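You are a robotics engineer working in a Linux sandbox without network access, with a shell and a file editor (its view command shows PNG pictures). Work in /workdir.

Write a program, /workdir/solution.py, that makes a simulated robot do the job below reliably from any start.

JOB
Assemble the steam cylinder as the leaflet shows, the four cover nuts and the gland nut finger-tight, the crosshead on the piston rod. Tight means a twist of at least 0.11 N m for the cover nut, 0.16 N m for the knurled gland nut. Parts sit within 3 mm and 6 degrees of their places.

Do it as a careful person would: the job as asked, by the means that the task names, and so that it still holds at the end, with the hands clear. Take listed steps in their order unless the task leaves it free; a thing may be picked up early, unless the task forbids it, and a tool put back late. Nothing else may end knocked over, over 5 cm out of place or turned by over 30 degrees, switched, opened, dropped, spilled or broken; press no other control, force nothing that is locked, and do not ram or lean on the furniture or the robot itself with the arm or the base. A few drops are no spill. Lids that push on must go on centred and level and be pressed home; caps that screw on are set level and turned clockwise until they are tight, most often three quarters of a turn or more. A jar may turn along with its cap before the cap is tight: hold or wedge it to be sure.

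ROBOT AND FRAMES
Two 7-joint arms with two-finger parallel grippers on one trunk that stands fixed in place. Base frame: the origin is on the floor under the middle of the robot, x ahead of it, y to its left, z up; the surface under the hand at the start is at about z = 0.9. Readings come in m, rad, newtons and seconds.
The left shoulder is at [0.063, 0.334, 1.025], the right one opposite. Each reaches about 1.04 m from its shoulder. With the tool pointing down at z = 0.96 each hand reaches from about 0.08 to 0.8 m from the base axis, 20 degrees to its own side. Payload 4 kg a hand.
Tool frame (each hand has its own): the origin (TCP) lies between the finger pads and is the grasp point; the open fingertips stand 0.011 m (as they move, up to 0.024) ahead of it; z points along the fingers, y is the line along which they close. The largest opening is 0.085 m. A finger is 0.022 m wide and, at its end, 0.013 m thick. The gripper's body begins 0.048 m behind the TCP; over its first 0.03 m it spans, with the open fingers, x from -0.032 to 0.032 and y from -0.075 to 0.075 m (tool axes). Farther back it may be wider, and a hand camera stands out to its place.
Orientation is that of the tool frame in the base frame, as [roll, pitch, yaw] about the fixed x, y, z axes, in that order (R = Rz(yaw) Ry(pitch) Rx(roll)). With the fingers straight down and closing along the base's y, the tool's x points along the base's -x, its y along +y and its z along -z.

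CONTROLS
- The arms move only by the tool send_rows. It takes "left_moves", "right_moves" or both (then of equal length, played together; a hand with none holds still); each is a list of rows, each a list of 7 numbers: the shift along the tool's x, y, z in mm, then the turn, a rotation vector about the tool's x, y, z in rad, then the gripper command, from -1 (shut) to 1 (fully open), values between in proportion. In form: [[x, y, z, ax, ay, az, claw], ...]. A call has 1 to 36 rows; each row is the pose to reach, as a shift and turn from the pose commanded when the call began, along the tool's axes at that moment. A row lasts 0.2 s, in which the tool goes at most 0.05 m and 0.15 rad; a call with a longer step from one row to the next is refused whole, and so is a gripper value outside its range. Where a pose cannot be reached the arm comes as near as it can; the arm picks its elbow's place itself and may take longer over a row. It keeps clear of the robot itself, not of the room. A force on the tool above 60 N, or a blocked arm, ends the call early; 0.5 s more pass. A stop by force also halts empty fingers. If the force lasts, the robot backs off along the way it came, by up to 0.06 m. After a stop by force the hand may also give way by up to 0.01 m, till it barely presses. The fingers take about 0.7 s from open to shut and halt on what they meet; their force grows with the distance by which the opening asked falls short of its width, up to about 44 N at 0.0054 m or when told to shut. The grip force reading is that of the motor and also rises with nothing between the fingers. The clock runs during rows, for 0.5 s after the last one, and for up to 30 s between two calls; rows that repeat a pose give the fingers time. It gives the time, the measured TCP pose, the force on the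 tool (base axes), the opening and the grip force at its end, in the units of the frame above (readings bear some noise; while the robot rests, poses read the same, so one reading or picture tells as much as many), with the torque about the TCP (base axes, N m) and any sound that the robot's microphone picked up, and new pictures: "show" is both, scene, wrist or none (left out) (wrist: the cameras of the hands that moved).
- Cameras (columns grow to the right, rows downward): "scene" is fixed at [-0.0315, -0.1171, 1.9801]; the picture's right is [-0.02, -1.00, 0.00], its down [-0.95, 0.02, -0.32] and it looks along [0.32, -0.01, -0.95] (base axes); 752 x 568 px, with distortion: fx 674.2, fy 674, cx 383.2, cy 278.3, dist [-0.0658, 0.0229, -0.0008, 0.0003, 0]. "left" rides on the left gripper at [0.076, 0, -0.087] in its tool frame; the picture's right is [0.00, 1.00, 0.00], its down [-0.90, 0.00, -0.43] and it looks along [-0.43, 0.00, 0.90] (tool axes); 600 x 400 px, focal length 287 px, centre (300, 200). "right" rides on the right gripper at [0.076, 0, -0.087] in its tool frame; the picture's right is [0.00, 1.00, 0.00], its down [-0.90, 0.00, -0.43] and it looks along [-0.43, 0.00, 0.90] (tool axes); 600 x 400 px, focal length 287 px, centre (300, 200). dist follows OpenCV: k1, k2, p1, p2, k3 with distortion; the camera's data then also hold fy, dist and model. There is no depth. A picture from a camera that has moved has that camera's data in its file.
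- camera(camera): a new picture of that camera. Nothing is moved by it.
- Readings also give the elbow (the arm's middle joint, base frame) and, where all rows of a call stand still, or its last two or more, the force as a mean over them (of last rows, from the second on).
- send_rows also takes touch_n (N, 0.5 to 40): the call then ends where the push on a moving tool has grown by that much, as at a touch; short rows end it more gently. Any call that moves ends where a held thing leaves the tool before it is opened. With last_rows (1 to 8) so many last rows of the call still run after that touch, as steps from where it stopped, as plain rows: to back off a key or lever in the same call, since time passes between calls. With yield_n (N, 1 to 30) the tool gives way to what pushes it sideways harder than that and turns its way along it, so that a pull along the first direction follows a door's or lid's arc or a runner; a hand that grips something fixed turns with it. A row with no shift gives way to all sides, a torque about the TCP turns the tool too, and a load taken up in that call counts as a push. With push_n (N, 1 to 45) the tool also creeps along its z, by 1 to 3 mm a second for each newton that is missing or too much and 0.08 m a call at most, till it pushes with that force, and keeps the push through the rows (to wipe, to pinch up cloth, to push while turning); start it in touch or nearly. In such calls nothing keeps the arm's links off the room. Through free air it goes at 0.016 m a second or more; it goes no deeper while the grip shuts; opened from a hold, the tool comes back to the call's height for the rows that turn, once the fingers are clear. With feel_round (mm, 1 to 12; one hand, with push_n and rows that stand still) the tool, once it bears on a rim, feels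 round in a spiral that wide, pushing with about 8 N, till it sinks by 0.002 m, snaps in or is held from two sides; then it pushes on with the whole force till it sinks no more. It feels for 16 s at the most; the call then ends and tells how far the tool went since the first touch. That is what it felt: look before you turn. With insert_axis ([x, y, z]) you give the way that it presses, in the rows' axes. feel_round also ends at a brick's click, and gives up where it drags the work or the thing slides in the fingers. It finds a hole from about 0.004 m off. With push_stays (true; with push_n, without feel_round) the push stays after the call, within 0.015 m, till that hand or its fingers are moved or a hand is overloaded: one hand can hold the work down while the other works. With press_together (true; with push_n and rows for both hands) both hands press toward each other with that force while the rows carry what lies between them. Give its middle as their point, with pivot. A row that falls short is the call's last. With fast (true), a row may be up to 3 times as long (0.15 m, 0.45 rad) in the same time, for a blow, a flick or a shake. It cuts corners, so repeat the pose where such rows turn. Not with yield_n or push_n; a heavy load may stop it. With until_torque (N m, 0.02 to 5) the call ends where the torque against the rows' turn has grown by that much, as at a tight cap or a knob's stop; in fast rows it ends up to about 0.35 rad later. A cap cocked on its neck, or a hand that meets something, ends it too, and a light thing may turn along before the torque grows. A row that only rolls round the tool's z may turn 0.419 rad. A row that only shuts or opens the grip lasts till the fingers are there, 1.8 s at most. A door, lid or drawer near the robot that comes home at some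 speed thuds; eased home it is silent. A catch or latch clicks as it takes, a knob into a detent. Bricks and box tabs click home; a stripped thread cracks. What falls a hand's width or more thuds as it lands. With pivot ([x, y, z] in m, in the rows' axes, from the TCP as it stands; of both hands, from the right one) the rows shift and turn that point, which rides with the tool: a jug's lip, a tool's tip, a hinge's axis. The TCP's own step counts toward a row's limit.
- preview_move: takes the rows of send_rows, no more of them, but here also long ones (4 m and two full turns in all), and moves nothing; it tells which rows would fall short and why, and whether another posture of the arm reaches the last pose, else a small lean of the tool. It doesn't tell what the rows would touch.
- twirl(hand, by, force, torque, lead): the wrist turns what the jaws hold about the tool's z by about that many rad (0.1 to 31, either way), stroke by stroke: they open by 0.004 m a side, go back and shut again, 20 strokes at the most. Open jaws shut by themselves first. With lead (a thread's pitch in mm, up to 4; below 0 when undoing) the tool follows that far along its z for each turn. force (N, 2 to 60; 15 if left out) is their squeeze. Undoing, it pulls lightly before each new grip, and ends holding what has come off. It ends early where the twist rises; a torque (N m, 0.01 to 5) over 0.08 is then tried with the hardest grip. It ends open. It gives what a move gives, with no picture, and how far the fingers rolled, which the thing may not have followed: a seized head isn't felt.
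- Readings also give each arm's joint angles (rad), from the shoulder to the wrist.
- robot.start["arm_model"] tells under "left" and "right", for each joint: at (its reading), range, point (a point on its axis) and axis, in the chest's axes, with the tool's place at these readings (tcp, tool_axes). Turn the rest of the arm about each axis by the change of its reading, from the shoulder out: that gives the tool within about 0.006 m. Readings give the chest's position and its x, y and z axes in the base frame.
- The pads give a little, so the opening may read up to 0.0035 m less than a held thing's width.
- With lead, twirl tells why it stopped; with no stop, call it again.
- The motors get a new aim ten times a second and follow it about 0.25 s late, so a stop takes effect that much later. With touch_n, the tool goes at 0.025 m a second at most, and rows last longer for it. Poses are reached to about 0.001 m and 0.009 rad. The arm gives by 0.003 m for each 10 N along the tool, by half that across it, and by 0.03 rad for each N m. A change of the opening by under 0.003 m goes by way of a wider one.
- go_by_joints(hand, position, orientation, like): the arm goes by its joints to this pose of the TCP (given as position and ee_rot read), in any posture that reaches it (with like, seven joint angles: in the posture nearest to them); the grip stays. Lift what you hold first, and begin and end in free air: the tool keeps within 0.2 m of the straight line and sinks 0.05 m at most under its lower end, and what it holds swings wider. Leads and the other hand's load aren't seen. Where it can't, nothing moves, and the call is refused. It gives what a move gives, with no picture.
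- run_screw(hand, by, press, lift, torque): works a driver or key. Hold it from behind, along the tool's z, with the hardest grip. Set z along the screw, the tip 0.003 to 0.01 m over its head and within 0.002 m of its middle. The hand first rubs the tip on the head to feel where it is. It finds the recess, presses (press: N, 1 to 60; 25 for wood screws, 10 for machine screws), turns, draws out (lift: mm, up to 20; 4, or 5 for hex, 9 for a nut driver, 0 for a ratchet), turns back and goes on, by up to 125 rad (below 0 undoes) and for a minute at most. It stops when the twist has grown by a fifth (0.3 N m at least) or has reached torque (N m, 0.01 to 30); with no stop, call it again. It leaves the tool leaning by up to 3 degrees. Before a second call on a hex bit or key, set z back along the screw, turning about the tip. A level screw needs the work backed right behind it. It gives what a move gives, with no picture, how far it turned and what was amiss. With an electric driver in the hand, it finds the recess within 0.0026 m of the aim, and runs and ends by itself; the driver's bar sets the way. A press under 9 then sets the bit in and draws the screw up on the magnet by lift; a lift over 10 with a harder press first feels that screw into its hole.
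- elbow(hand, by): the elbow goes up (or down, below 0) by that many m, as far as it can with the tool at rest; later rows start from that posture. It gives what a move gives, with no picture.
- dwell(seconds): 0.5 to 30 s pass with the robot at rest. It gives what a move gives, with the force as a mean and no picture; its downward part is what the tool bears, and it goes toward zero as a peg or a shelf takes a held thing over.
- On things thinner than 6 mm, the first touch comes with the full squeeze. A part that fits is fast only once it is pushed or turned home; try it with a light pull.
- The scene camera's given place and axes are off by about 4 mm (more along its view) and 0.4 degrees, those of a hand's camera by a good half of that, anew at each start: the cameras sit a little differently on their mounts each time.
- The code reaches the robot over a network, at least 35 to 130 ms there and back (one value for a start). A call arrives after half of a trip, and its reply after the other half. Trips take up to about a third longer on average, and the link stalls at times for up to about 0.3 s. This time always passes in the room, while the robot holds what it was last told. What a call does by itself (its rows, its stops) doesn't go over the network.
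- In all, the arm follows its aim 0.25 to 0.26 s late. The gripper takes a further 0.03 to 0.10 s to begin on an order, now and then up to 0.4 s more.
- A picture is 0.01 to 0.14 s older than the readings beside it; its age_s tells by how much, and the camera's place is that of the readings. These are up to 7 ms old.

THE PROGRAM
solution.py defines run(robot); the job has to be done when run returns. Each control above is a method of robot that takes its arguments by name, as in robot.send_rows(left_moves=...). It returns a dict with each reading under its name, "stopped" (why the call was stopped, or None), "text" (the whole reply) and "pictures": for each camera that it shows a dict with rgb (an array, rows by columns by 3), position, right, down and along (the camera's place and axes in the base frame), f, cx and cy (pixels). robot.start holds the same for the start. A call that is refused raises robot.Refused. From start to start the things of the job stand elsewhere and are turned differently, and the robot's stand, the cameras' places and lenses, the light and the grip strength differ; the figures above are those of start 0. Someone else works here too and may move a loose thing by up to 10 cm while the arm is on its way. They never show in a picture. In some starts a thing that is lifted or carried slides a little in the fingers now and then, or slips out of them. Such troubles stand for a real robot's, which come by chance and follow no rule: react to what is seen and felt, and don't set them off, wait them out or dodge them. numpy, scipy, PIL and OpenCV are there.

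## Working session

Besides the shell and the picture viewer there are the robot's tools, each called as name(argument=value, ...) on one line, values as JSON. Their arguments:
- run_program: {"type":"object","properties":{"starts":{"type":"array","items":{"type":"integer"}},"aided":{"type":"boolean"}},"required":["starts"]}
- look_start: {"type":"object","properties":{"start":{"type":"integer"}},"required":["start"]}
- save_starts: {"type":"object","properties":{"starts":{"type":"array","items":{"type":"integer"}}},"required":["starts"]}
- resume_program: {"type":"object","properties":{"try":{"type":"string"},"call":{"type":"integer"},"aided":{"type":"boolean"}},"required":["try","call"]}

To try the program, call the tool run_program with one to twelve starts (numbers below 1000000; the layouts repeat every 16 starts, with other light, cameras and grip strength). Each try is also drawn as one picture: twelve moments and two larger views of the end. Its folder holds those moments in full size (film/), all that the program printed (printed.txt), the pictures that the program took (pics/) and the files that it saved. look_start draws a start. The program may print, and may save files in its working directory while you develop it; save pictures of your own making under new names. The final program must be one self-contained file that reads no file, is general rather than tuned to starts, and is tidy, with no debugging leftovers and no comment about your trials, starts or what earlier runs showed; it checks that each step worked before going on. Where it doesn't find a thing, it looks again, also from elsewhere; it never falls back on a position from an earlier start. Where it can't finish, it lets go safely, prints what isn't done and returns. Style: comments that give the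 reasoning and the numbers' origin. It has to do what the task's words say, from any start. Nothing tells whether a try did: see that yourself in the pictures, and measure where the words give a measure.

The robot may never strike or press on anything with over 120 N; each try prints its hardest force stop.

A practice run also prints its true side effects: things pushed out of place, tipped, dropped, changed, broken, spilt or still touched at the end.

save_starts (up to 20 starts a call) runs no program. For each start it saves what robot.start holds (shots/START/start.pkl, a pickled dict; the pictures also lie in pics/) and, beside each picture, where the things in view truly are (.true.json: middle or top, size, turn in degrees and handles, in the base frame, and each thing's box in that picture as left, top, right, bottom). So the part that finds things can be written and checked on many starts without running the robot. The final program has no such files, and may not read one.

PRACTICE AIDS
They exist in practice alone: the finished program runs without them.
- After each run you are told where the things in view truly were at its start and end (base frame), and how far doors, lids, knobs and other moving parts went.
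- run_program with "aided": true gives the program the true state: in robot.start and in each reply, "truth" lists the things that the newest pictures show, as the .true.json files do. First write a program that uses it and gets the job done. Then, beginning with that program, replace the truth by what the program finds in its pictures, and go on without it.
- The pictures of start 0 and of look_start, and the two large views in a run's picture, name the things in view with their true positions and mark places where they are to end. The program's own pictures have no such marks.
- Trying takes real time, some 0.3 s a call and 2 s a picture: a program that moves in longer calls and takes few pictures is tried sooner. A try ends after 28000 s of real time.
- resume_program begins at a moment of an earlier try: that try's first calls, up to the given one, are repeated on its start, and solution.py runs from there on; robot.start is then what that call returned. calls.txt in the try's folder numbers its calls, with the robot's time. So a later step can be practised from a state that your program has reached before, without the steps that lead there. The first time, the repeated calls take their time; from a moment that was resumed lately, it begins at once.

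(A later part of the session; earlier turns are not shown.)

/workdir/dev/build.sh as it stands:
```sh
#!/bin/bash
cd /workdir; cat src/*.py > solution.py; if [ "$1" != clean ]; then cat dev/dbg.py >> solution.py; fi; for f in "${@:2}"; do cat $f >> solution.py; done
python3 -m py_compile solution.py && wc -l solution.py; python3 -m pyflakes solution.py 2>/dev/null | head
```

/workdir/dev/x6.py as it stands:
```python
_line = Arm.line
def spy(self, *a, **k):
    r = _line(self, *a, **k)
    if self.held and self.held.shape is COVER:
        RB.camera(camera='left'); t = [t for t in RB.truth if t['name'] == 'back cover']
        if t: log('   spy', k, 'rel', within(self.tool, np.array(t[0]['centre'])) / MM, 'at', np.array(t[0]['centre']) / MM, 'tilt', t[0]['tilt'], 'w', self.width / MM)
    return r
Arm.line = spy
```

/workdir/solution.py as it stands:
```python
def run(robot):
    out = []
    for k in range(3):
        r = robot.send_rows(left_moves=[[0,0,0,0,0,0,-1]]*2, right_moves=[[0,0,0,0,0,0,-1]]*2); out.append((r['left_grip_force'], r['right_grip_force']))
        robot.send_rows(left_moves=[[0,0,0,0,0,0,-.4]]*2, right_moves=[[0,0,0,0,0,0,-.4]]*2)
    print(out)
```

run_program(starts=[234,243,250,251,252,253,254,255,256,257,258,259], aided=true)

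```text
start 234: the program ran to its end; ended at 8 s after 6 calls; force stops 0; side effects: none; picture: runs/043_start234/film.png
truly, at the start (base frame, m): piston with rod middle [0.595, 0.356, 0.972], turned 112.0 degrees; copper gasket middle [0.361, 0.41, 0.915], turned -90.0 degrees; back cover middle [0.544, 0.537, 0.922], turned 16.0 degrees; neck bush middle [0.602, 0.247, 0.904], turned -168.0 degrees; packing ring middle [0.411, -0.166, 0.904], turned 70.0 degrees; packing ring middle [0.381, -0.248, 0.904], turned -72.0 degrees; crosshead middle [0.384, -0.094, 0.935], turned -90.0 degrees; cover nut middle [0.555, 0.229, 0.904], turned 61.0 degrees; cover nut middle [0.388, 0.109, 0.909], turned -68.0 degrees; cover nut middle [0.309, -0.285, 0.904], turned -85.0 degrees; cover nut middle [0.461, 0.119, 0.904], turned 7.0 degrees; knurled gland nut middle [0.317, -0.184, 0.908], turned -89.0 degrees; cylinder leaflet middle [0.552, -0.13, 1.033], turned -90.0 degrees
truly, at the end (base frame, m): piston with rod middle [0.595, 0.356, 0.972], turned 112.0 degrees; copper gasket middle [0.361, 0.41, 0.915], turned -90.0 degrees; back cover middle [0.544, 0.537, 0.922], turned 16.0 degrees; neck bush middle [0.602, 0.247, 0.904], turned -168.0 degrees; packing ring middle [0.411, -0.166, 0.904], turned 70.0 degrees; packing ring middle [0.381, -0.248, 0.904], turned -72.0 degrees; crosshead middle [0.384, -0.094, 0.935], turned -90.0 degrees; cover nut middle [0.555, 0.229, 0.904], turned 61.0 degrees; cover nut middle [0.388, 0.109, 0.909], turned -68.0 degrees; cover nut middle [0.309, -0.285, 0.904], turned -85.0 degrees; cover nut middle [0.461, 0.119, 0.904], turned 7.0 degrees; knurled gland nut middle [0.317, -0.184, 0.908],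 turned -89.0 degrees; cylinder leaflet middle [0.552, -0.13, 1.033], turned -90.0 degrees
[(16.5, 14.5), (17.0, 16.0), (16.1, 16.5)]

start 243: the program ran to its end; ended at 8 s after 6 calls; force stops 0; side effects: none; picture: runs/043_start243/film.png
truly, at the start (base frame, m): piston with rod middle [0.654, 0.279, 0.972], turned 107.0 degrees; copper gasket middle [0.411, 0.36, 0.915], turned -90.0 degrees; back cover middle [0.52, 0.538, 0.922], turned 75.0 degrees; neck bush middle [0.39, 0.126, 0.904], turned 162.0 degrees; packing ring middle [0.386, 0.213, 0.904], turned -58.0 degrees; packing ring middle [0.39, 0.01, 0.912], turned -38.0 degrees; crosshead middle [0.36, -0.236, 0.927], turned -153.0 degrees; cover nut middle [0.403, -0.079, 0.912], turned -176.0 degrees; cover nut middle [0.599, 0.073, 0.904], turned -40.0 degrees; cover nut middle [0.476, -0.125, 0.904], turned 2.0 degrees; cover nut middle [0.501, 0.07, 0.904], turned -126.0 degrees; knurled gland nut middle [0.424, -0.198, 0.908], turned -90.0 degrees; cylinder leaflet middle [0.602, -0.18, 1.033], turned -90.0 degrees; second fitting bench drawer middle [0.518, -0.123, 0.777], slid to 0.0 (shut 0.0, open 0.445)
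truly, at the end (base frame, m): piston with rod middle [0.654, 0.279, 0.972], turned 107.0 degrees; copper gasket middle [0.411, 0.36, 0.915], turned -90.0 degrees; back cover middle [0.52, 0.538, 0.922], turned 75.0 degrees; neck bush middle [0.39, 0.126, 0.904], turned 162.0 degrees; packing ring middle [0.386, 0.213, 0.904], turned -58.0 degrees; packing ring middle [0.39, 0.01, 0.912], turned -38.0 degrees; crosshead middle [0.36, -0.236, 0.927], turned -153.0 degrees; cover nut middle [0.403, -0.079, 0.912], turned -176.0 degrees; cover nut middle [0.599, 0.073, 0.904], turned -40.0 degrees; cover nut middle [0.476, -0.125, 0.904], turned 2.0 degrees; cover nut middle [0.501, 0.07, 0.904], turned -126.0 degrees; knurled gland nut middle [0.424, -0.198, 0.908], turned -90.0 degrees; cylinder leaflet middle [0.602, -0.18, 1.033], turned -90.0 degrees; second fitting bench drawer middle [0.518, -0.123, 0.777], slid to 0.0 (shut 0.0, open 0.445)
truly, parts that move: second fitting bench drawer slides from 0 (shut) to 445 (open) mm: 0 at the start, 0 to 0 on the way, 0 at the end
[(18.4, 16.4), (18.1, 17.5), (17.2, 17.9)]

start 250: the program ran to its end; ended at 9 s after 6 calls; force stops 0; side effects: none; picture: runs/043_start250/film.png
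truly, at the start (base frame, m): piston with rod middle [0.595, 0.356, 0.972], turned 112.0 degrees; copper gasket middle [0.361, 0.41, 0.915], turned -90.0 degrees; back cover middle [0.544, 0.537, 0.922], turned 16.0 degrees; neck bush middle [0.602, 0.247, 0.904], turned -168.0 degrees; packing ring middle [0.411, -0.166, 0.904], turned 70.0 degrees; packing ring middle [0.381, -0.248, 0.904], turned -72.0 degrees; crosshead middle [0.384, -0.094, 0.935], turned -90.0 degrees; cover nut middle [0.555, 0.229, 0.904], turned 61.0 degrees; cover nut middle [0.388, 0.109, 0.909], turned -68.0 degrees; cover nut middle [0.309, -0.285, 0.904], turned -85.0 degrees; cover nut middle [0.461, 0.119, 0.904], turned 7.0 degrees; knurled gland nut middle [0.317, -0.184, 0.908], turned -89.0 degrees; cylinder leaflet middle [0.552, -0.13, 1.033], turned -90.0 degrees; second fitting bench drawer middle [0.468, -0.073, 0.777], slid to 0.0 (shut 0.0, open 0.445)
truly, at the end (base frame, m): piston with rod middle [0.595, 0.356, 0.972], turned 112.0 degrees; copper gasket middle [0.361, 0.41, 0.915], turned -90.0 degrees; back cover middle [0.544, 0.537, 0.922], turned 16.0 degrees; neck bush middle [0.602, 0.247, 0.904], turned -168.0 degrees; packing ring middle [0.411, -0.166, 0.904], turned 70.0 degrees; packing ring middle [0.381, -0.248, 0.904], turned -72.0 degrees; crosshead middle [0.384, -0.094, 0.935], turned -90.0 degrees; cover nut middle [0.555, 0.229, 0.904], turned 61.0 degrees; cover nut middle [0.388, 0.109, 0.909], turned -68.0 degrees; cover nut middle [0.309, -0.285, 0.904], turned -85.0 degrees; cover nut middle [0.461, 0.119, 0.904], turned 7.0 degrees; knurled gland nut middle [0.317, -0.184, 0.908], turned -89.0 degrees; cylinder leaflet middle [0.552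, -0.13, 1.033], turned -90.0 degrees; second fitting bench drawer middle [0.468, -0.073, 0.777], slid to 0.0 (shut 0.0, open 0.445)
truly, parts that move: second fitting bench drawer slides from 0 (shut) to 445 (open) mm: 0 at the start, 0 to 0 on the way, 0 at the end
[(22.0, 19.5), (21.7, 21.8), (21.8, 21.8)]

start 251: the program ran to its end; ended at 9 s after 6 calls; force stops 0; side effects: none; picture: runs/043_start251/film.png
truly, at the start (base frame, m): piston with rod middle [0.537, 0.268, 0.972], turned 158.0 degrees; copper gasket middle [0.257, 0.41, 0.915], turned -88.0 degrees; back cover middle [0.414, 0.459, 0.922], turned -166.0 degrees; neck bush middle [0.388, 0.159, 0.914], turned -105.0 degrees; packing ring middle [0.247, 0.284, 0.904], turned 134.0 degrees; packing ring middle [0.464, 0.291, 0.904], turned -169.0 degrees; crosshead middle [0.251, -0.179, 0.927], turned -82.0 degrees; cover nut middle [0.434, 0.111, 0.904], turned -131.0 degrees; cover nut middle [0.229, -0.13, 0.909], turned -9.0 degrees; cover nut middle [0.445, 0.167, 0.904], turned -101.0 degrees; cover nut middle [0.223, 0.151, 0.904], turned 53.0 degrees; knurled gland nut middle [0.232, -0.299, 0.908], turned -150.0 degrees; cylinder leaflet middle [0.452, -0.13, 1.033], turned -90.0 degrees; ink pad middle [0.636, 0.06, 0.908], turned -90.0 degrees; pipe wrench middle [0.803, -0.07, 1.241], turned -161.0 degrees; second fitting bench drawer middle [0.368, -0.073, 0.777], slid to 0.0 (shut 0.0, open 0.445)
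truly, at the end (base frame, m): piston with rod middle [0.537, 0.268, 0.972], turned 158.0 degrees; copper gasket middle [0.257, 0.41, 0.915], turned -88.0 degrees; back cover middle [0.414, 0.459, 0.922], turned -166.0 degrees; neck bush middle [0.388, 0.159, 0.914], turned -105.0 degrees; packing ring middle [0.247, 0.284, 0.904], turned 134.0 degrees; packing ring middle [0.464, 0.291, 0.904], turned -169.0 degrees; crosshead middle [0.251, -0.179, 0.927], turned -82.0 degrees; cover nut middle [0.434, 0.111, 0.904], turned -131.0 degrees; cover nut middle [0.229, -0.13, 0.909], turned -9.0 degrees; cover nut middle [0.445, 0.167, 0.904], turned -101.0 degrees; cover nut middle [0.223, 0.151, 0.904], turned 53.0 degrees; knurled gland nut middle [0.232, -0.299, 0.908], turned -150.0 degrees; cylinder leaflet middle [0.452, -0.13, 1.033], turned -90.0 degrees; ink pad middle [0.636, 0.06, 0.908], turned -90.0 degrees; pipe wrench middle [0.803, -0.07, 1.241], turned -161.0 degrees; second fitting bench drawer middle [0.368, -0.073, 0.777], slid to 0.0 (shut 0.0, open 0.445)
truly, parts that move: second fitting bench drawer slides from 0 (shut) to 445 (open) mm: 0 at the start, 0 to 0 on the way, 0 at the end
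[(31.1, 29.6), (31.8, 32.4), (32.2, 32.1)]

start 252: the program ran to its end; ended at 9 s after 6 calls; force stops 0; side effects: none; picture: runs/043_start252/film.png
truly, at the start (base frame, m): piston with rod middle [0.608, 0.169, 0.972], turned 16.0 degrees; copper gasket middle [0.361, 0.36, 0.915], turned -90.0 degrees; back cover middle [0.551, 0.463, 0.922], turned 144.0 degrees; neck bush middle [0.402, -0.243, 0.904], turned 4.0 degrees; packing ring middle [0.308, 0.188, 0.904], turned -95.0 degrees; packing ring middle [0.392, 0.085, 0.904], turned -106.0 degrees; crosshead middle [0.413, -0.311, 0.927], turned -110.0 degrees; cover nut middle [0.339, -0.343, 0.904], turned 50.0 degrees; cover nut middle [0.518, 0.141, 0.914], turned -173.0 degrees; cover nut middle [0.333, 0.136, 0.904], turned 122.0 degrees; cover nut middle [0.62, 0.102, 0.904], turned 84.0 degrees; knurled gland nut middle [0.33, -0.24, 0.908], turned 39.0 degrees; cylinder leaflet middle [0.552, -0.18, 1.033], turned -90.0 degrees
truly, at the end (base frame, m): piston with rod middle [0.608, 0.169, 0.972], turned 16.0 degrees; copper gasket middle [0.361, 0.36, 0.915], turned -90.0 degrees; back cover middle [0.551, 0.463, 0.922], turned 144.0 degrees; neck bush middle [0.402, -0.243, 0.904], turned 4.0 degrees; packing ring middle [0.308, 0.188, 0.904], turned -95.0 degrees; packing ring middle [0.392, 0.085, 0.904], turned -106.0 degrees; crosshead middle [0.413, -0.311, 0.927], turned -110.0 degrees; cover nut middle [0.339, -0.343, 0.904], turned 50.0 degrees; cover nut middle [0.518, 0.141, 0.914], turned -173.0 degrees; cover nut middle [0.333, 0.136, 0.904], turned 122.0 degrees; cover nut middle [0.62, 0.102, 0.904], turned 84.0 degrees; knurled gland nut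 middle [0.33, -0.24, 0.908], turned 39.0 degrees; cylinder leaflet middle [0.552, -0.18, 1.033], turned -90.0 degrees
[(36.3, 32.8), (37.0, 35.9), (35.9, 36.1)]

start 253: the program ran to its end; ended at 9 s after 6 calls; force stops 0; side effects: none; picture: runs/043_start253/film.png
truly, at the start (base frame, m): piston with rod middle [0.544, 0.007, 0.972], turned 99.0 degrees; copper gasket middle [0.311, 0.21, 0.915], turned -90.0 degrees; back cover middle [0.52, 0.341, 0.922], turned -129.0 degrees; neck bush middle [0.525, 0.103, 0.904], turned 15.0 degrees; packing ring middle [0.294, 0.079, 0.904], turned 85.0 degrees; packing ring middle [0.267, -0.033, 0.904], turned -32.0 degrees; crosshead middle [0.312, -0.447, 0.927], turned 14.0 degrees; cover nut middle [0.468, -0.051, 0.909], turned -70.0 degrees; cover nut middle [0.309, -0.236, 0.912], turned 14.0 degrees; cover nut middle [0.313, -0.323, 0.912], turned 91.0 degrees; knurled gland nut middle [0.318, -0.377, 0.908], turned 6.0 degrees; cylinder leaflet middle [0.502, -0.33, 1.033], turned -90.0 degrees; second fitting bench drawer middle [0.418, -0.273, 0.777], slid to 0.0 (shut 0.0, open 0.445)
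truly, at the end (base frame, m): piston with rod middle [0.544, 0.007, 0.972], turned 99.0 degrees; copper gasket middle [0.311, 0.21, 0.915], turned -90.0 degrees; back cover middle [0.52, 0.341, 0.922], turned -129.0 degrees; neck bush middle [0.525, 0.103, 0.904], turned 15.0 degrees; packing ring middle [0.294, 0.079, 0.904], turned 85.0 degrees; packing ring middle [0.267, -0.033, 0.904], turned -32.0 degrees; crosshead middle [0.312, -0.447, 0.927], turned 14.0 degrees; cover nut middle [0.468, -0.051, 0.909], turned -70.0 degrees; cover nut middle [0.309, -0.236, 0.912], turned 14.0 degrees; cover nut middle [0.313, -0.323, 0.912], turned 91.0 degrees; knurled gland nut middle [0.318, -0.377, 0.908], turned 6.0 degrees; cylinder leaflet middle [0.502, -0.33, 1.033], turned -90.0 degrees; second fitting bench drawer middle [0.418, -0.273, 0.777], slid to 0.0 (shut 0.0, open 0.445)
truly, parts that move: second fitting bench drawer slides from 0 (shut) to 445 (open) mm: 0 at the start, 0 to 0 on the way, 0 at the end
[(17.5, 15.6), (17.1, 17.2), (17.3, 16.8)]

start 254: the program ran to its end; ended at 9 s after 6 calls; force stops 0; side effects: none; picture: runs/043_start254/film.png
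truly, at the start (base frame, m): piston with rod middle [0.581, 0.305, 0.972], turned 60.0 degrees; copper gasket middle [0.361, 0.36, 0.915], turned -90.0 degrees; back cover middle [0.54, 0.499, 0.922], turned -167.0 degrees; neck bush middle [0.345, -0.111, 0.912], turned 2.0 degrees; packing ring middle [0.405, -0.059, 0.912], turned -72.0 degrees; packing ring middle [0.399, 0.089, 0.904], turned 4.0 degrees; crosshead middle [0.598, 0.088, 0.927], turned -86.0 degrees; cover nut middle [0.312, 0.24, 0.904], turned 74.0 degrees; cover nut middle [0.359, 0.161, 0.904], turned 2.0 degrees; cover nut middle [0.342, 0.107, 0.904], turned 139.0 degrees; cover nut middle [0.362, -0.042, 0.912], turned -52.0 degrees; knurled gland nut middle [0.367, -0.259, 0.908], turned -2.0 degrees; cylinder leaflet middle [0.543, -0.173, 1.033], turned -90.0 degrees; second fitting bench drawer middle [0.468, -0.123, 0.777], slid to 0.0 (shut 0.0, open 0.445); vice jaw middle [0.261, 0.62, 0.97], slid to 0.0 (shut 0.0, open 0.08); left fitting bench drawer middle [0.468, 0.431, 0.777], slid to 0.0 (shut 0.0, open 0.445)
truly, at the end (base frame, m): piston with rod middle [0.581, 0.305, 0.972], turned 60.0 degrees; copper gasket middle [0.361, 0.36, 0.915], turned -90.0 degrees; back cover middle [0.54, 0.499, 0.922], turned -167.0 degrees; neck bush middle [0.345, -0.111, 0.912], turned 2.0 degrees; packing ring middle [0.405, -0.059, 0.912], turned -72.0 degrees; packing ring middle [0.399, 0.089, 0.904], turned 4.0 degrees; crosshead middle [0.598, 0.088, 0.927], turned -86.0 degrees; cover nut middle [0.312, 0.24, 0.904], turned 74.0 degrees; cover nut middle [0.359, 0.161, 0.904], turned 2.0 degrees; cover nut middle [0.342, 0.107, 0.904], turned 139.0 degrees; cover nut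 middle [0.362, -0.042, 0.912], turned -52.0 degrees; knurled gland nut middle [0.367, -0.259, 0.908], turned -2.0 degrees; cylinder leaflet middle [0.543, -0.173, 1.033], turned -90.0 degrees; second fitting bench drawer middle [0.468, -0.123, 0.777], slid to 0.0 (shut 0.0, open 0.445); vice jaw middle [0.261, 0.62, 0.97], slid to 0.0 (shut 0.0, open 0.08); left fitting bench drawer middle [0.468, 0.431, 0.777], slid to 0.0 (shut 0.0, open 0.445)
truly, parts that move: second fitting bench drawer slides from 0 (shut) to 445 (open) mm: 0 at the start, 0 to 0 on the way, 0 at the end; vice jaw slides from 0 (shut) to 80 (open) mm: 0 at the start, 0 to 0 on the way, 0 at the end; left fitting bench drawer slides from 0 (shut) to 445 (open) mm: 0 at the start, 0 to 0 on the way, 0 at the end
[(23.7, 22.3), (23.8, 24.4), (24.4, 24.3)]

start 255: the program ran to its end; ended at 9 s after 6 calls; force stops 0; side effects: none; picture: runs/043_start255/film.png
truly, at the start (base frame, m): piston with rod middle [0.381, 0.333, 0.972], turned 175.0 degrees; copper gasket middle [0.361, 0.21, 0.915], turned -90.0 degrees; back cover middle [0.529, 0.262, 0.922], turned -135.0 degrees; neck bush middle [0.484, -0.073, 0.904], turned -145.0 degrees; packing ring middle [0.346, 0.052, 0.904], turned -38.0 degrees; packing ring middle [0.608, -0.067, 0.904], turned -101.0 degrees; crosshead middle [0.379, -0.364, 0.913], turned 11.0 degrees; cover nut middle [0.621, 0.065, 0.904], turned 134.0 degrees; cover nut middle [0.393, -0.415, 0.904], turned -37.0 degrees; cover nut middle [0.299, -0.032, 0.904], turned -176.0 degrees; cover nut middle [0.339, -0.03, 0.904], turned -55.0 degrees; knurled gland nut middle [0.315, -0.46, 0.908], turned 149.0 degrees; cylinder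 leaflet middle [0.552, -0.33, 1.033], turned -90.0 degrees; vice jaw middle [0.261, 0.47, 0.97], slid to 0.0 (shut 0.0, open 0.08); second fitting bench drawer middle [0.467, -0.273, 0.777], slid to 0.0 (shut 0.0, open 0.445)
truly, at the end (base frame, m): piston with rod middle [0.381, 0.333, 0.972], turned 175.0 degrees; copper gasket middle [0.361, 0.21, 0.915], turned -90.0 degrees; back cover middle [0.529, 0.262, 0.922], turned -135.0 degrees; neck bush middle [0.484, -0.073, 0.904], turned -145.0 degrees; packing ring middle [0.346, 0.052, 0.904], turned -38.0 degrees; crosshead middle [0.379, -0.364, 0.913], turned 11.0 degrees; cover nut middle [0.621, 0.065, 0.904], turned 134.0 degrees; cover nut middle [0.393, -0.415, 0.904], turned -37.0 degrees; cover nut middle [0.299, -0.032, 0.904], turned -176.0 degrees; cover nut middle [0.339, -0.03, 0.904], turned -55.0 degrees; knurled gland nut middle [0.315, -0.46, 0.908], turned 149.0 degrees; cylinder leaflet middle [0.552, -0.33, 1.033], turned -90.0 degrees; vice jaw middle [0.261, 0.47, 0.97], slid to 0.0 (shut 0.0, open 0.08); second fitting bench drawer middle [0.467, -0.273, 0.777], slid to 0.0 (shut 0.0, open 0.445)
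truly, parts that move: vice jaw slides from 0 (shut) to 80 (open) mm: 0 at the start, 0 to 0 on the way, 0 at the end; second fitting bench drawer slides from 0 (shut) to 445 (open) mm: 0 at the start, 0 to 0 on the way, 0 at the end
[(18.3, 16.1), (16.9, 17.8), (18.5, 18.1)]

start 256: the program ran to its end; ended at 9 s after 6 calls; force stops 0; side effects: none; picture: runs/043_start256/film.png
truly, at the start (base frame, m): piston with rod middle [0.52, -0.01, 0.972], turned 79.0 degrees; copper gasket middle [0.308, 0.263, 0.915], turned -93.0 degrees; back cover middle [0.509, 0.263, 0.922], turned 39.0 degrees; neck bush middle [0.303, -0.117, 0.912], turned 125.0 degrees; packing ring middle [0.529, 0.057, 0.904], turned 37.0 degrees; packing ring middle [0.423, 0.0, 0.911], turned 14.0 degrees; crosshead middle [0.36, -0.299, 0.927], turned -66.0 degrees; cover nut middle [0.28, 0.039, 0.904], turned 175.0 degrees; cover nut middle [0.287, -0.216, 0.912], turned -142.0 degrees; cover nut middle [0.276, -0.452, 0.904], turned 173.0 degrees; cover nut middle [0.269, 0.114, 0.904], turned 29.0 degrees; knurled gland nut middle [0.335, -0.395, 0.908], turned 69.0 degrees; cylinder leaflet middle [0.502, -0.28, 1.033], turned -90.0 degrees; chip brush middle [0.386, -0.66, 0.908], turned 5.0 degrees; bench lamp middle [0.617, -0.6, 1.128], turned -105.0 degrees; second fitting bench drawer middle [0.417, -0.223, 0.777], slid to 0.0 (shut 0.0, open 0.445)
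truly, at the end (base frame, m): piston with rod middle [0.52, -0.01, 0.972], turned 79.0 degrees; copper gasket middle [0.308, 0.263, 0.915], turned -93.0 degrees; back cover middle [0.509, 0.263, 0.922], turned 39.0 degrees; neck bush middle [0.303, -0.117, 0.912], turned 125.0 degrees; packing ring middle [0.529, 0.057, 0.904], turned 37.0 degrees; packing ring middle [0.423, 0.0, 0.911], turned 14.0 degrees; crosshead middle [0.36, -0.299, 0.927], turned -66.0 degrees; cover nut middle [0.28, 0.039, 0.904], turned 175.0 degrees; cover nut middle [0.287, -0.216, 0.912], turned -142.0 degrees; cover nut middle [0.276, -0.452, 0.904], turned 173.0 degrees; cover nut middle [0.269, 0.114, 0.904], turned 29.0 degrees; knurled gland nut middle [0.335, -0.395, 0.908], turned 69.0 degrees; cylinder leaflet middle [0.502, -0.28, 1.033], turned -90.0 degrees; chip brush middle [0.386, -0.66, 0.908], turned 5.0 degrees; bench lamp middle [0.617, -0.6, 1.128], turned -105.0 degrees; second fitting bench drawer middle [0.417, -0.223, 0.777], slid to 0.0 (shut 0.0, open 0.445)
truly, parts that move: second fitting bench drawer slides from 0 (shut) to 445 (open) mm: 0 at the start, 0 to 0 on the way, 0 at the end
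[(24.6, 21.8), (24.5, 24.3), (23.9, 24.3)]

start 257: the program ran to its end; ended at 8 s after 6 calls; force stops 0; side effects: none; picture: runs/043_start257/film.png
truly, at the start (base frame, m): piston with rod middle [0.539, 0.337, 0.972], turned -7.0 degrees; copper gasket middle [0.261, 0.41, 0.915], turned -90.0 degrees; back cover middle [0.472, 0.562, 0.922], turned -148.0 degrees; neck bush middle [0.372, 0.127, 0.904], turned 166.0 degrees; packing ring middle [0.491, 0.151, 0.904], turned -44.0 degrees; packing ring middle [0.481, 0.203, 0.904], turned 169.0 degrees; cover nut middle [0.326, -0.01, 0.904], turned 100.0 degrees; cover nut middle [0.307, 0.045, 0.912], turned -120.0 degrees; cover nut middle [0.242, 0.235, 0.904], turned -115.0 degrees; cover nut middle [0.268, -0.081, 0.912], turned 121.0 degrees; cylinder leaflet middle [0.452, -0.13, 1.033], turned -90.0 degrees; ink pad middle [0.636, 0.06, 0.908], turned -90.0 degrees; pipe wrench middle [0.803, -0.07, 1.241], turned -161.0 degrees; second fitting bench drawer middle [0.368, -0.073, 0.777], slid to 0.0 (shut 0.0, open 0.445); job card middle [0.636, 0.23, 0.9], turned -84.0 degrees; ear defenders middle [0.796, 0.21, 1.318], turned 90.0 degrees
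truly, at the end (base frame, m): piston with rod middle [0.539, 0.337, 0.972], turned -7.0 degrees; copper gasket middle [0.261, 0.41, 0.915], turned -90.0 degrees; back cover middle [0.472, 0.562, 0.922], turned -148.0 degrees; neck bush middle [0.372, 0.127, 0.904], turned 166.0 degrees; packing ring middle [0.491, 0.151, 0.904], turned -44.0 degrees; packing ring middle [0.481, 0.203, 0.904], turned 169.0 degrees; cover nut middle [0.326, -0.01, 0.904], turned 100.0 degrees; cover nut middle [0.307, 0.045, 0.912], turned -120.0 degrees; cover nut middle [0.242, 0.235, 0.904], turned -115.0 degrees; cover nut middle [0.268, -0.081, 0.912], turned 121.0 degrees; cylinder leaflet middle [0.452, -0.13, 1.033], turned -90.0 degrees; ink pad middle [0.636, 0.06, 0.908], turned -90.0 degrees; pipe wrench middle [0.803, -0.07, 1.241], turned -161.0 degrees; second fitting bench drawer middle [0.368, -0.073, 0.777], slid to 0.0 (shut 0.0, open 0.445); job card middle [0.636, 0.23, 0.9], turned -84.0 degrees; ear defenders middle [0.796, 0.21, 1.318], turned 90.0 degrees
truly, parts that move: second fitting bench drawer slides from 0 (shut) to 445 (open) mm: 0 at the start, 0 to 0 on the way, 0 at the end
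[(17.9, 16.0), (17.3, 17.6), (17.6, 17.3)]

start 258: the program ran to its end; ended at 8 s after 6 calls; force stops 0; side effects: none; picture: runs/043_start258/film.png
truly, at the start (base frame, m): piston with rod middle [0.489, 0.339, 0.972], turned -61.0 degrees; copper gasket middle [0.261, 0.41, 0.915], turned -90.0 degrees; back cover middle [0.472, 0.594, 0.922], turned -6.0 degrees; packing ring middle [0.209, 0.218, 0.904], turned 24.0 degrees; packing ring middle [0.321, -0.151, 0.904], turned 133.0 degrees; crosshead middle [0.338, 0.048, 0.926], turned -1.0 degrees; cover nut middle [0.207, 0.138, 0.904], turned 96.0 degrees; cover nut middle [0.264, -0.083, 0.912], turned 154.0 degrees; cover nut middle [0.369, 0.149, 0.909], turned -84.0 degrees; knurled gland nut middle [0.251, -0.181, 0.908], turned -94.0 degrees; cylinder leaflet middle [0.456, -0.132, 1.033], turned -91.0 degrees; rubber stamp middle [0.636, -0.07, 0.939], turned -90.0 degrees; ink pad middle [0.636, 0.06, 0.908], turned -90.0 degrees; pipe wrench middle [0.803, -0.07, 1.241], turned -161.0 degrees; job card middle [0.636, 0.23, 0.9], turned -84.0 degrees; ear defenders middle [0.796, 0.21, 1.318], turned 90.0 degrees
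truly, at the end (base frame, m): piston with rod middle [0.489, 0.339, 0.972], turned -61.0 degrees; copper gasket middle [0.261, 0.41, 0.915], turned -90.0 degrees; back cover middle [0.472, 0.594, 0.922], turned -6.0 degrees; packing ring middle [0.209, 0.218, 0.904], turned 24.0 degrees; packing ring middle [0.321, -0.151, 0.904], turned 133.0 degrees; crosshead middle [0.338, 0.048, 0.926], turned -1.0 degrees; cover nut middle [0.207, 0.138, 0.904], turned 96.0 degrees; cover nut middle [0.264, -0.083, 0.912], turned 154.0 degrees; cover nut middle [0.369, 0.149, 0.909], turned -84.0 degrees; knurled gland nut middle [0.251, -0.181, 0.908], turned -94.0 degrees; cylinder leaflet middle [0.456, -0.132, 1.033], turned -91.0 degrees; rubber stamp middle [0.636, -0.07, 0.939], turned -90.0 degrees; ink pad middle [0.636, 0.06, 0.908], turned -90.0 degrees; pipe wrench middle [0.803, -0.07, 1.241], turned -161.0 degrees; job card middle [0.636, 0.23, 0.9], turned -84.0 degrees; ear defenders middle [0.796, 0.21, 1.318], turned 90.0 degrees
[(18.2, 17.2), (18.7, 18.8), (18.8, 19.1)]

start 259: the program ran to its end; ended at 9 s after 6 calls; force stops 0; side effects: none; picture: runs/043_start259/film.png
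truly, at the start (base frame, m): piston with rod middle [0.654, 0.279, 0.972], turned 107.0 degrees; copper gasket middle [0.411, 0.36, 0.915], turned -90.0 degrees; back cover middle [0.52, 0.538, 0.922], turned 75.0 degrees; neck bush middle [0.39, 0.126, 0.904], turned 162.0 degrees; packing ring middle [0.386, 0.213, 0.904], turned -58.0 degrees; packing ring middle [0.39, 0.01, 0.912], turned -38.0 degrees; crosshead middle [0.36, -0.236, 0.927], turned -153.0 degrees; cover nut middle [0.403, -0.079, 0.912], turned -176.0 degrees; cover nut middle [0.599, 0.073, 0.904], turned -40.0 degrees; cover nut middle [0.476, -0.125, 0.904], turned 2.0 degrees; cover nut middle [0.501, 0.07, 0.904], turned -126.0 degrees; knurled gland nut middle [0.424, -0.198, 0.908], turned -90.0 degrees; cylinder leaflet middle [0.602, -0.18, 1.033], turned -90.0 degrees; second fitting bench drawer middle [0.518, -0.123, 0.777], slid to 0.0 (shut 0.0, open 0.445)
truly, at the end (base frame, m): piston with rod middle [0.654, 0.279, 0.972], turned 107.0 degrees; copper gasket middle [0.411, 0.36, 0.915], turned -90.0 degrees; back cover middle [0.52, 0.538, 0.922], turned 75.0 degrees; neck bush middle [0.39, 0.126, 0.904], turned 162.0 degrees; packing ring middle [0.386, 0.213, 0.904], turned -58.0 degrees; packing ring middle [0.39, 0.01, 0.912], turned -38.0 degrees; crosshead middle [0.36, -0.236, 0.927], turned -153.0 degrees; cover nut middle [0.403, -0.079, 0.912], turned -176.0 degrees; cover nut middle [0.599, 0.073, 0.904], turned -40.0 degrees; cover nut middle [0.476, -0.125, 0.904], turned 2.0 degrees; cover nut middle [0.501, 0.07, 0.904], turned -126.0 degrees; knurled gland nut middle [0.424, -0.198, 0.908], turned -90.0 degrees; cylinder leaflet middle [0.602, -0.18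, 1.033], turned -90.0 degrees; second fitting bench drawer middle [0.518, -0.123, 0.777], slid to 0.0 (shut 0.0, open 0.445)
truly, parts that move: second fitting bench drawer slides from 0 (shut) to 445 (open) mm: 0 at the start, 0 to 0 on the way, 0 at the end
[(21.1, 19.1), (20.9, 21.0), (21.4, 20.8)]
```

```bash
cd /workdir; dev/build.sh x dev/x6.py
```

```text
2187 solution.py
```

run_program(starts=[253,255,257,258], aided=true)

```text
start 253: the program ran to its end; ended at 1799 s after 955 calls; force stops 0; side effects: none; picture: runs/044_start253/film.png
truly, at the start (base frame, m): piston with rod middle [0.544, 0.007, 0.972], turned 99.0 degrees; copper gasket middle [0.311, 0.21, 0.915], turned -90.0 degrees; back cover middle [0.52, 0.341, 0.922], turned -129.0 degrees; neck bush middle [0.525, 0.103, 0.904], turned 15.0 degrees; packing ring middle [0.294, 0.079, 0.904], turned 85.0 degrees; packing ring middle [0.267, -0.033, 0.904], turned -32.0 degrees; crosshead middle [0.312, -0.447, 0.927], turned 14.0 degrees; cover nut middle [0.468, -0.051, 0.909], turned -70.0 degrees; cover nut middle [0.309, -0.236, 0.912], turned 14.0 degrees; cover nut middle [0.313, -0.323, 0.912], turned 91.0 degrees; knurled gland nut middle [0.318, -0.377, 0.908], turned 6.0 degrees; cylinder leaflet middle [0.502, -0.33, 1.033], turned -90.0 degrees; second fitting bench drawer middle [0.418, -0.273, 0.777], slid to 0.0 (shut 0.0, open 0.445)
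truly, at the end (base frame, m): copper gasket middle [0.405, 0.03, 1.001], turned -90.0 degrees; back cover middle [0.406, 0.03, 1.02], turned 90.0 degrees; crosshead middle [0.406, 0.03, 1.078], turned 90.0 degrees; cover nut middle [0.441, 0.065, 1.017], turned 120.0 degrees; cover nut middle [0.441, -0.005, 1.017], turned -151.0 degrees; cover nut middle [0.371, -0.005, 1.017], turned -58.0 degrees; cover nut middle [0.371, 0.065, 1.017], turned -32.0 degrees; knurled gland nut middle [0.406, 0.03, 1.041], turned -105.0 degrees; vice jaw middle [0.211, 0.47, 0.97], slid to 0.0 (shut 0.0, open 0.08); vice screw bar middle [0.136, 0.47, 0.946], turned to 0.0 degrees (shut 0.0, open 200.0); chip brush middle [0.386, -0.71, 0.908], turned 5.0 degrees; cylinder leaflet middle [0.502, -0.33, 1.033], turned -90.0 degrees
truly, parts that move: second fitting bench drawer slides from 0 (shut) to 445 (open) mm: 0 at the start, 0 to 0 on the way, 0 at the end; vice jaw slides from 0 (shut) to 80 (open) mm: 0 at the start, 0 to 0 on the way, 0 at the end; vice screw bar turns from 0 (shut) to 200 (open) degrees: 0 at the start, 0 to 0 on the way, 0 at the end; left fitting bench drawer slides from 0 (shut) to 445 (open) mm: 0 at the start, 0 to 0 on the way, 0 at the end
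[97] done: finding the things
[180] done: gasket
[220] done: piston
[412] done: room round the cylinder
[484] done: back cover
[655] done: cover nut 1
[842] done: cover nut 2
[1071] done: cover nut 3
[1071] looking over the whole bench for a cover nut
[1182] trying again: the fingers shut to 0 mm on the cover nut
[1414] done: cover nut 4
[1446] done: neck bush
[1486] done: packing ring 1
[1517] done: packing ring 2
[1694] done: gland nut
[1790] done: crosshead

start 255: the program ran to its end; ended at 1451 s after 843 calls; force stops 0; side effects: none; picture: runs/044_start255/film.png
truly, at the start (base frame, m): piston with rod middle [0.381, 0.333, 0.972], turned 175.0 degrees; copper gasket middle [0.361, 0.21, 0.915], turned -90.0 degrees; back cover middle [0.529, 0.262, 0.922], turned -135.0 degrees; neck bush middle [0.484, -0.073, 0.904], turned -145.0 degrees; packing ring middle [0.346, 0.052, 0.904], turned -38.0 degrees; packing ring middle [0.608, -0.067, 0.904], turned -101.0 degrees; crosshead middle [0.379, -0.364, 0.913], turned 11.0 degrees; cover nut middle [0.621, 0.065, 0.904], turned 134.0 degrees; cover nut middle [0.393, -0.415, 0.904], turned -37.0 degrees; cover nut middle [0.299, -0.032, 0.904], turned -176.0 degrees; cover nut middle [0.339, -0.03, 0.904], turned -55.0 degrees; knurled gland nut middle [0.315, -0.46, 0.908], turned 149.0 degrees; cylinder leaflet middle [0.552, -0.33, 1.033], turned -90.0 degrees; vice jaw middle [0.261, 0.47, 0.97], slid to 0.0 (shut 0.0, open 0.08); second fitting bench drawer middle [0.467, -0.273, 0.777], slid to 0.0 (shut 0.0, open 0.445)
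truly, at the end (base frame, m): back cover middle [0.455, 0.029, 1.02], turned 180.0 degrees; crosshead middle [0.455, 0.029, 1.078], turned 90.0 degrees; cover nut middle [0.421, 0.065, 1.017], turned 27.0 degrees; cover nut middle [0.491, -0.005, 1.017], turned 28.0 degrees; cover nut middle [0.421, -0.005, 1.017], turned -119.0 degrees; cover nut middle [0.491, 0.065, 1.017], turned 180.0 degrees; knurled gland nut middle [0.455, 0.029, 1.041], turned -99.0 degrees; vice jaw middle [0.261, 0.47, 0.97], slid to 0.0 (shut 0.0, open 0.08); vice screw bar middle [0.186, 0.47, 0.946], turned to 0.0 degrees (shut 0.0, open 200.0); chip brush middle [0.436, -0.71, 0.908], turned 5.0 degrees
truly, parts that move: vice jaw slides from 0 (shut) to 80 (open) mm: 0 at the start, 0 to 0 on the way, 0 at the end; second fitting bench drawer slides from 0 (shut) to 445 (open) mm: 0 at the start, 0 to 0 on the way, 0 at the end; vice screw bar turns from 0 (shut) to 200 (open) degrees: 0 at the start, 0 to 0 on the way, 0 at the end
[80] done: finding the things
[153] done: gasket
[196] done: piston
[249] done: room round the cylinder
[291] done: back cover
[457] done: cover nut 1
[615] done: cover nut 2
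[773] done: cover nut 3
[990] done: cover nut 4
[1027] done: neck bush
[1067] done: packing ring 1
[1121] done: packing ring 2
[1294] done: gland nut
[1443] done: crosshead

start 257: the program ran to its end; ended at 1482 s after 854 calls; force stops 0; side effects: none; picture: runs/044_start257/film.png
truly, at the start (base frame, m): piston with rod middle [0.539, 0.337, 0.972], turned -7.0 degrees; copper gasket middle [0.261, 0.41, 0.915], turned -90.0 degrees; back cover middle [0.472, 0.562, 0.922], turned -148.0 degrees; neck bush middle [0.372, 0.127, 0.904], turned 166.0 degrees; packing ring middle [0.491, 0.151, 0.904], turned -44.0 degrees; packing ring middle [0.481, 0.203, 0.904], turned 169.0 degrees; cover nut middle [0.326, -0.01, 0.904], turned 100.0 degrees; cover nut middle [0.307, 0.045, 0.912], turned -120.0 degrees; cover nut middle [0.242, 0.235, 0.904], turned -115.0 degrees; cover nut middle [0.268, -0.081, 0.912], turned 121.0 degrees; cylinder leaflet middle [0.452, -0.13, 1.033], turned -90.0 degrees; ink pad middle [0.636, 0.06, 0.908], turned -90.0 degrees; pipe wrench middle [0.803, -0.07, 1.241], turned -161.0 degrees; second fitting bench drawer middle [0.368, -0.073, 0.777], slid to 0.0 (shut 0.0, open 0.445); job card middle [0.636, 0.23, 0.9], turned -84.0 degrees; ear defenders middle [0.796, 0.21, 1.318], turned 90.0 degrees
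truly, at the end (base frame, m): copper gasket middle [0.357, 0.23, 1.001], turned 179.0 degrees; back cover middle [0.355, 0.231, 1.02], turned 180.0 degrees; crosshead middle [0.355, 0.23, 1.078], turned 90.0 degrees; cover nut middle [0.321, 0.265, 1.017], turned -93.0 degrees; cover nut middle [0.321, 0.195, 1.017], turned -59.0 degrees; cover nut middle [0.391, 0.265, 1.017], turned 60.0 degrees; cover nut middle [0.391, 0.195, 1.017], turned 89.0 degrees; knurled gland nut middle [0.355, 0.231, 1.041], turned -146.0 degrees; vice jaw middle [0.161, 0.67, 0.97], slid to 0.0 (shut 0.0, open 0.08); vice screw bar middle [0.086, 0.67, 0.946], turned to 0.0 degrees (shut 0.0, open 200.0); chip brush middle [0.336, -0.51, 0.908], turned 5.0 degrees; safety goggles middle [0.286, -0.77, 0.937], turned -80.0 degrees; bench grinder wheels middle [0.536, -0.77, 1.025], turned to 0.0 degrees (shut 0.0, open 180.0)
truly, parts that move: second fitting bench drawer slides from 0 (shut) to 445 (open) mm: 0 at the start, 0 to 0 on the way, 0 at the end; bench grinder wheels turns from 0 (shut) to 180 (open) degrees: 0 at the start, 0 to 0 on the way, 0 at the end; vice jaw slides from 0 (shut) to 80 (open) mm: 0 at the start, 0 to 0 on the way, 0 at the end; vice screw bar turns from 0 (shut) to 200 (open) degrees: 0 at the start, 0 to 0 on the way, 0 at the end; left fitting bench drawer slides from 0 (shut) to 445 (open) mm: 0 at the start, 0 to 0 on the way, 0 at the end
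[85] done: finding the things
[155] done: gasket
[206] done: piston
[260] done: room round the cylinder
[314] done: back cover
[475] done: cover nut 1
[662] done: cover nut 2
[843] done: cover nut 3
[858] trying again: the left arm was stopped on its way: stopped in row 8 (left hand): the held thing left the tool; the commanded pose is now the measured one
[1054] done: cover nut 4
[1131] trying again: the neck bush sticks 22 mm above its place
[1191] done: neck bush
[1222] done: packing ring 1
[1253] done: packing ring 2
[1380] done: gland nut
[1470] done: crosshead

start 258: the program ran to its end; ended at 1420 s after 823 calls; force stops 0; side effects: none; picture: runs/044_start258/film.png
truly, at the start (base frame, m): piston with rod middle [0.489, 0.339, 0.972], turned -61.0 degrees; copper gasket middle [0.261, 0.41, 0.915], turned -90.0 degrees; back cover middle [0.472, 0.594, 0.922], turned -6.0 degrees; packing ring middle [0.209, 0.218, 0.904], turned 24.0 degrees; packing ring middle [0.321, -0.151, 0.904], turned 133.0 degrees; crosshead middle [0.338, 0.048, 0.926], turned -1.0 degrees; cover nut middle [0.207, 0.138, 0.904], turned 96.0 degrees; cover nut middle [0.264, -0.083, 0.912], turned 154.0 degrees; cover nut middle [0.369, 0.149, 0.909], turned -84.0 degrees; knurled gland nut middle [0.251, -0.181, 0.908], turned -94.0 degrees; cylinder leaflet middle [0.456, -0.132, 1.033], turned -91.0 degrees; rubber stamp middle [0.636, -0.07, 0.939], turned -90.0 degrees; ink pad middle [0.636, 0.06, 0.908], turned -90.0 degrees; pipe wrench middle [0.803, -0.07, 1.241], turned -161.0 degrees; job card middle [0.636, 0.23, 0.9], turned -84.0 degrees; ear defenders middle [0.796, 0.21, 1.318], turned 90.0 degrees
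truly, at the end (base frame, m): copper gasket middle [0.355, 0.23, 1.001], turned -179.0 degrees; back cover middle [0.356, 0.229, 1.02], turned -90.0 degrees; crosshead middle [0.355, 0.23, 1.078], turned 90.0 degrees; cover nut middle [0.321, 0.195, 1.017], turned 120.0 degrees; cover nut middle [0.321, 0.265, 1.017], turned 146.0 degrees; cover nut middle [0.391, 0.195, 1.017], turned 88.0 degrees; knurled gland nut middle [0.356, 0.229, 1.041], turned -147.0 degrees; vice jaw middle [0.161, 0.67, 0.97], slid to 0.0 (shut 0.0, open 0.08); vice screw bar middle [0.086, 0.67, 0.946], turned to 0.0 degrees (shut 0.0, open 200.0); chip brush middle [0.336, -0.51, 0.908], turned 5.0 degrees; safety goggles middle [0.286, -0.77, 0.937], turned -80.0 degrees; bench grinder wheels middle [0.536, -0.77, 1.025], turned to 0.0 degrees (shut 0.0, open 180.0)
truly, parts that move: left fitting bench drawer slides from 0 (shut) to 445 (open) mm: 0 at the start, 0 to 0 on the way, 0 at the end; bench grinder wheels turns from 0 (shut) to 180 (open) degrees: 0 at the start, 0 to 0 on the way, 0 at the end; second fitting bench drawer slides from 0 (shut) to 445 (open) mm: 0 at the start, 0 to 0 on the way, 0 at the end; vice jaw slides from 0 (shut) to 80 (open) mm: 0 at the start, 0 to 0 on the way, 0 at the end; vice screw bar turns from 0 (shut) to 200 (open) degrees: 0 at the start, 0 to 0 on the way, 0 at the end
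[90] done: finding the things
[163] done: gasket
[212] done: piston
[235] trying again: the cover nut has slipped out of the fingers
[291] done: room round the cylinder
[348] done: back cover
[524] done: cover nut 1
[708] done: cover nut 2
[865] done: cover nut 3
[897] trying again: the cover nut has slipped out of the fingers
[1106] done: cover nut 4
[1137] done: neck bush
[1166] done: packing ring 1
[1201] done: packing ring 2
[1337] done: gland nut
[1413] done: crosshead
```

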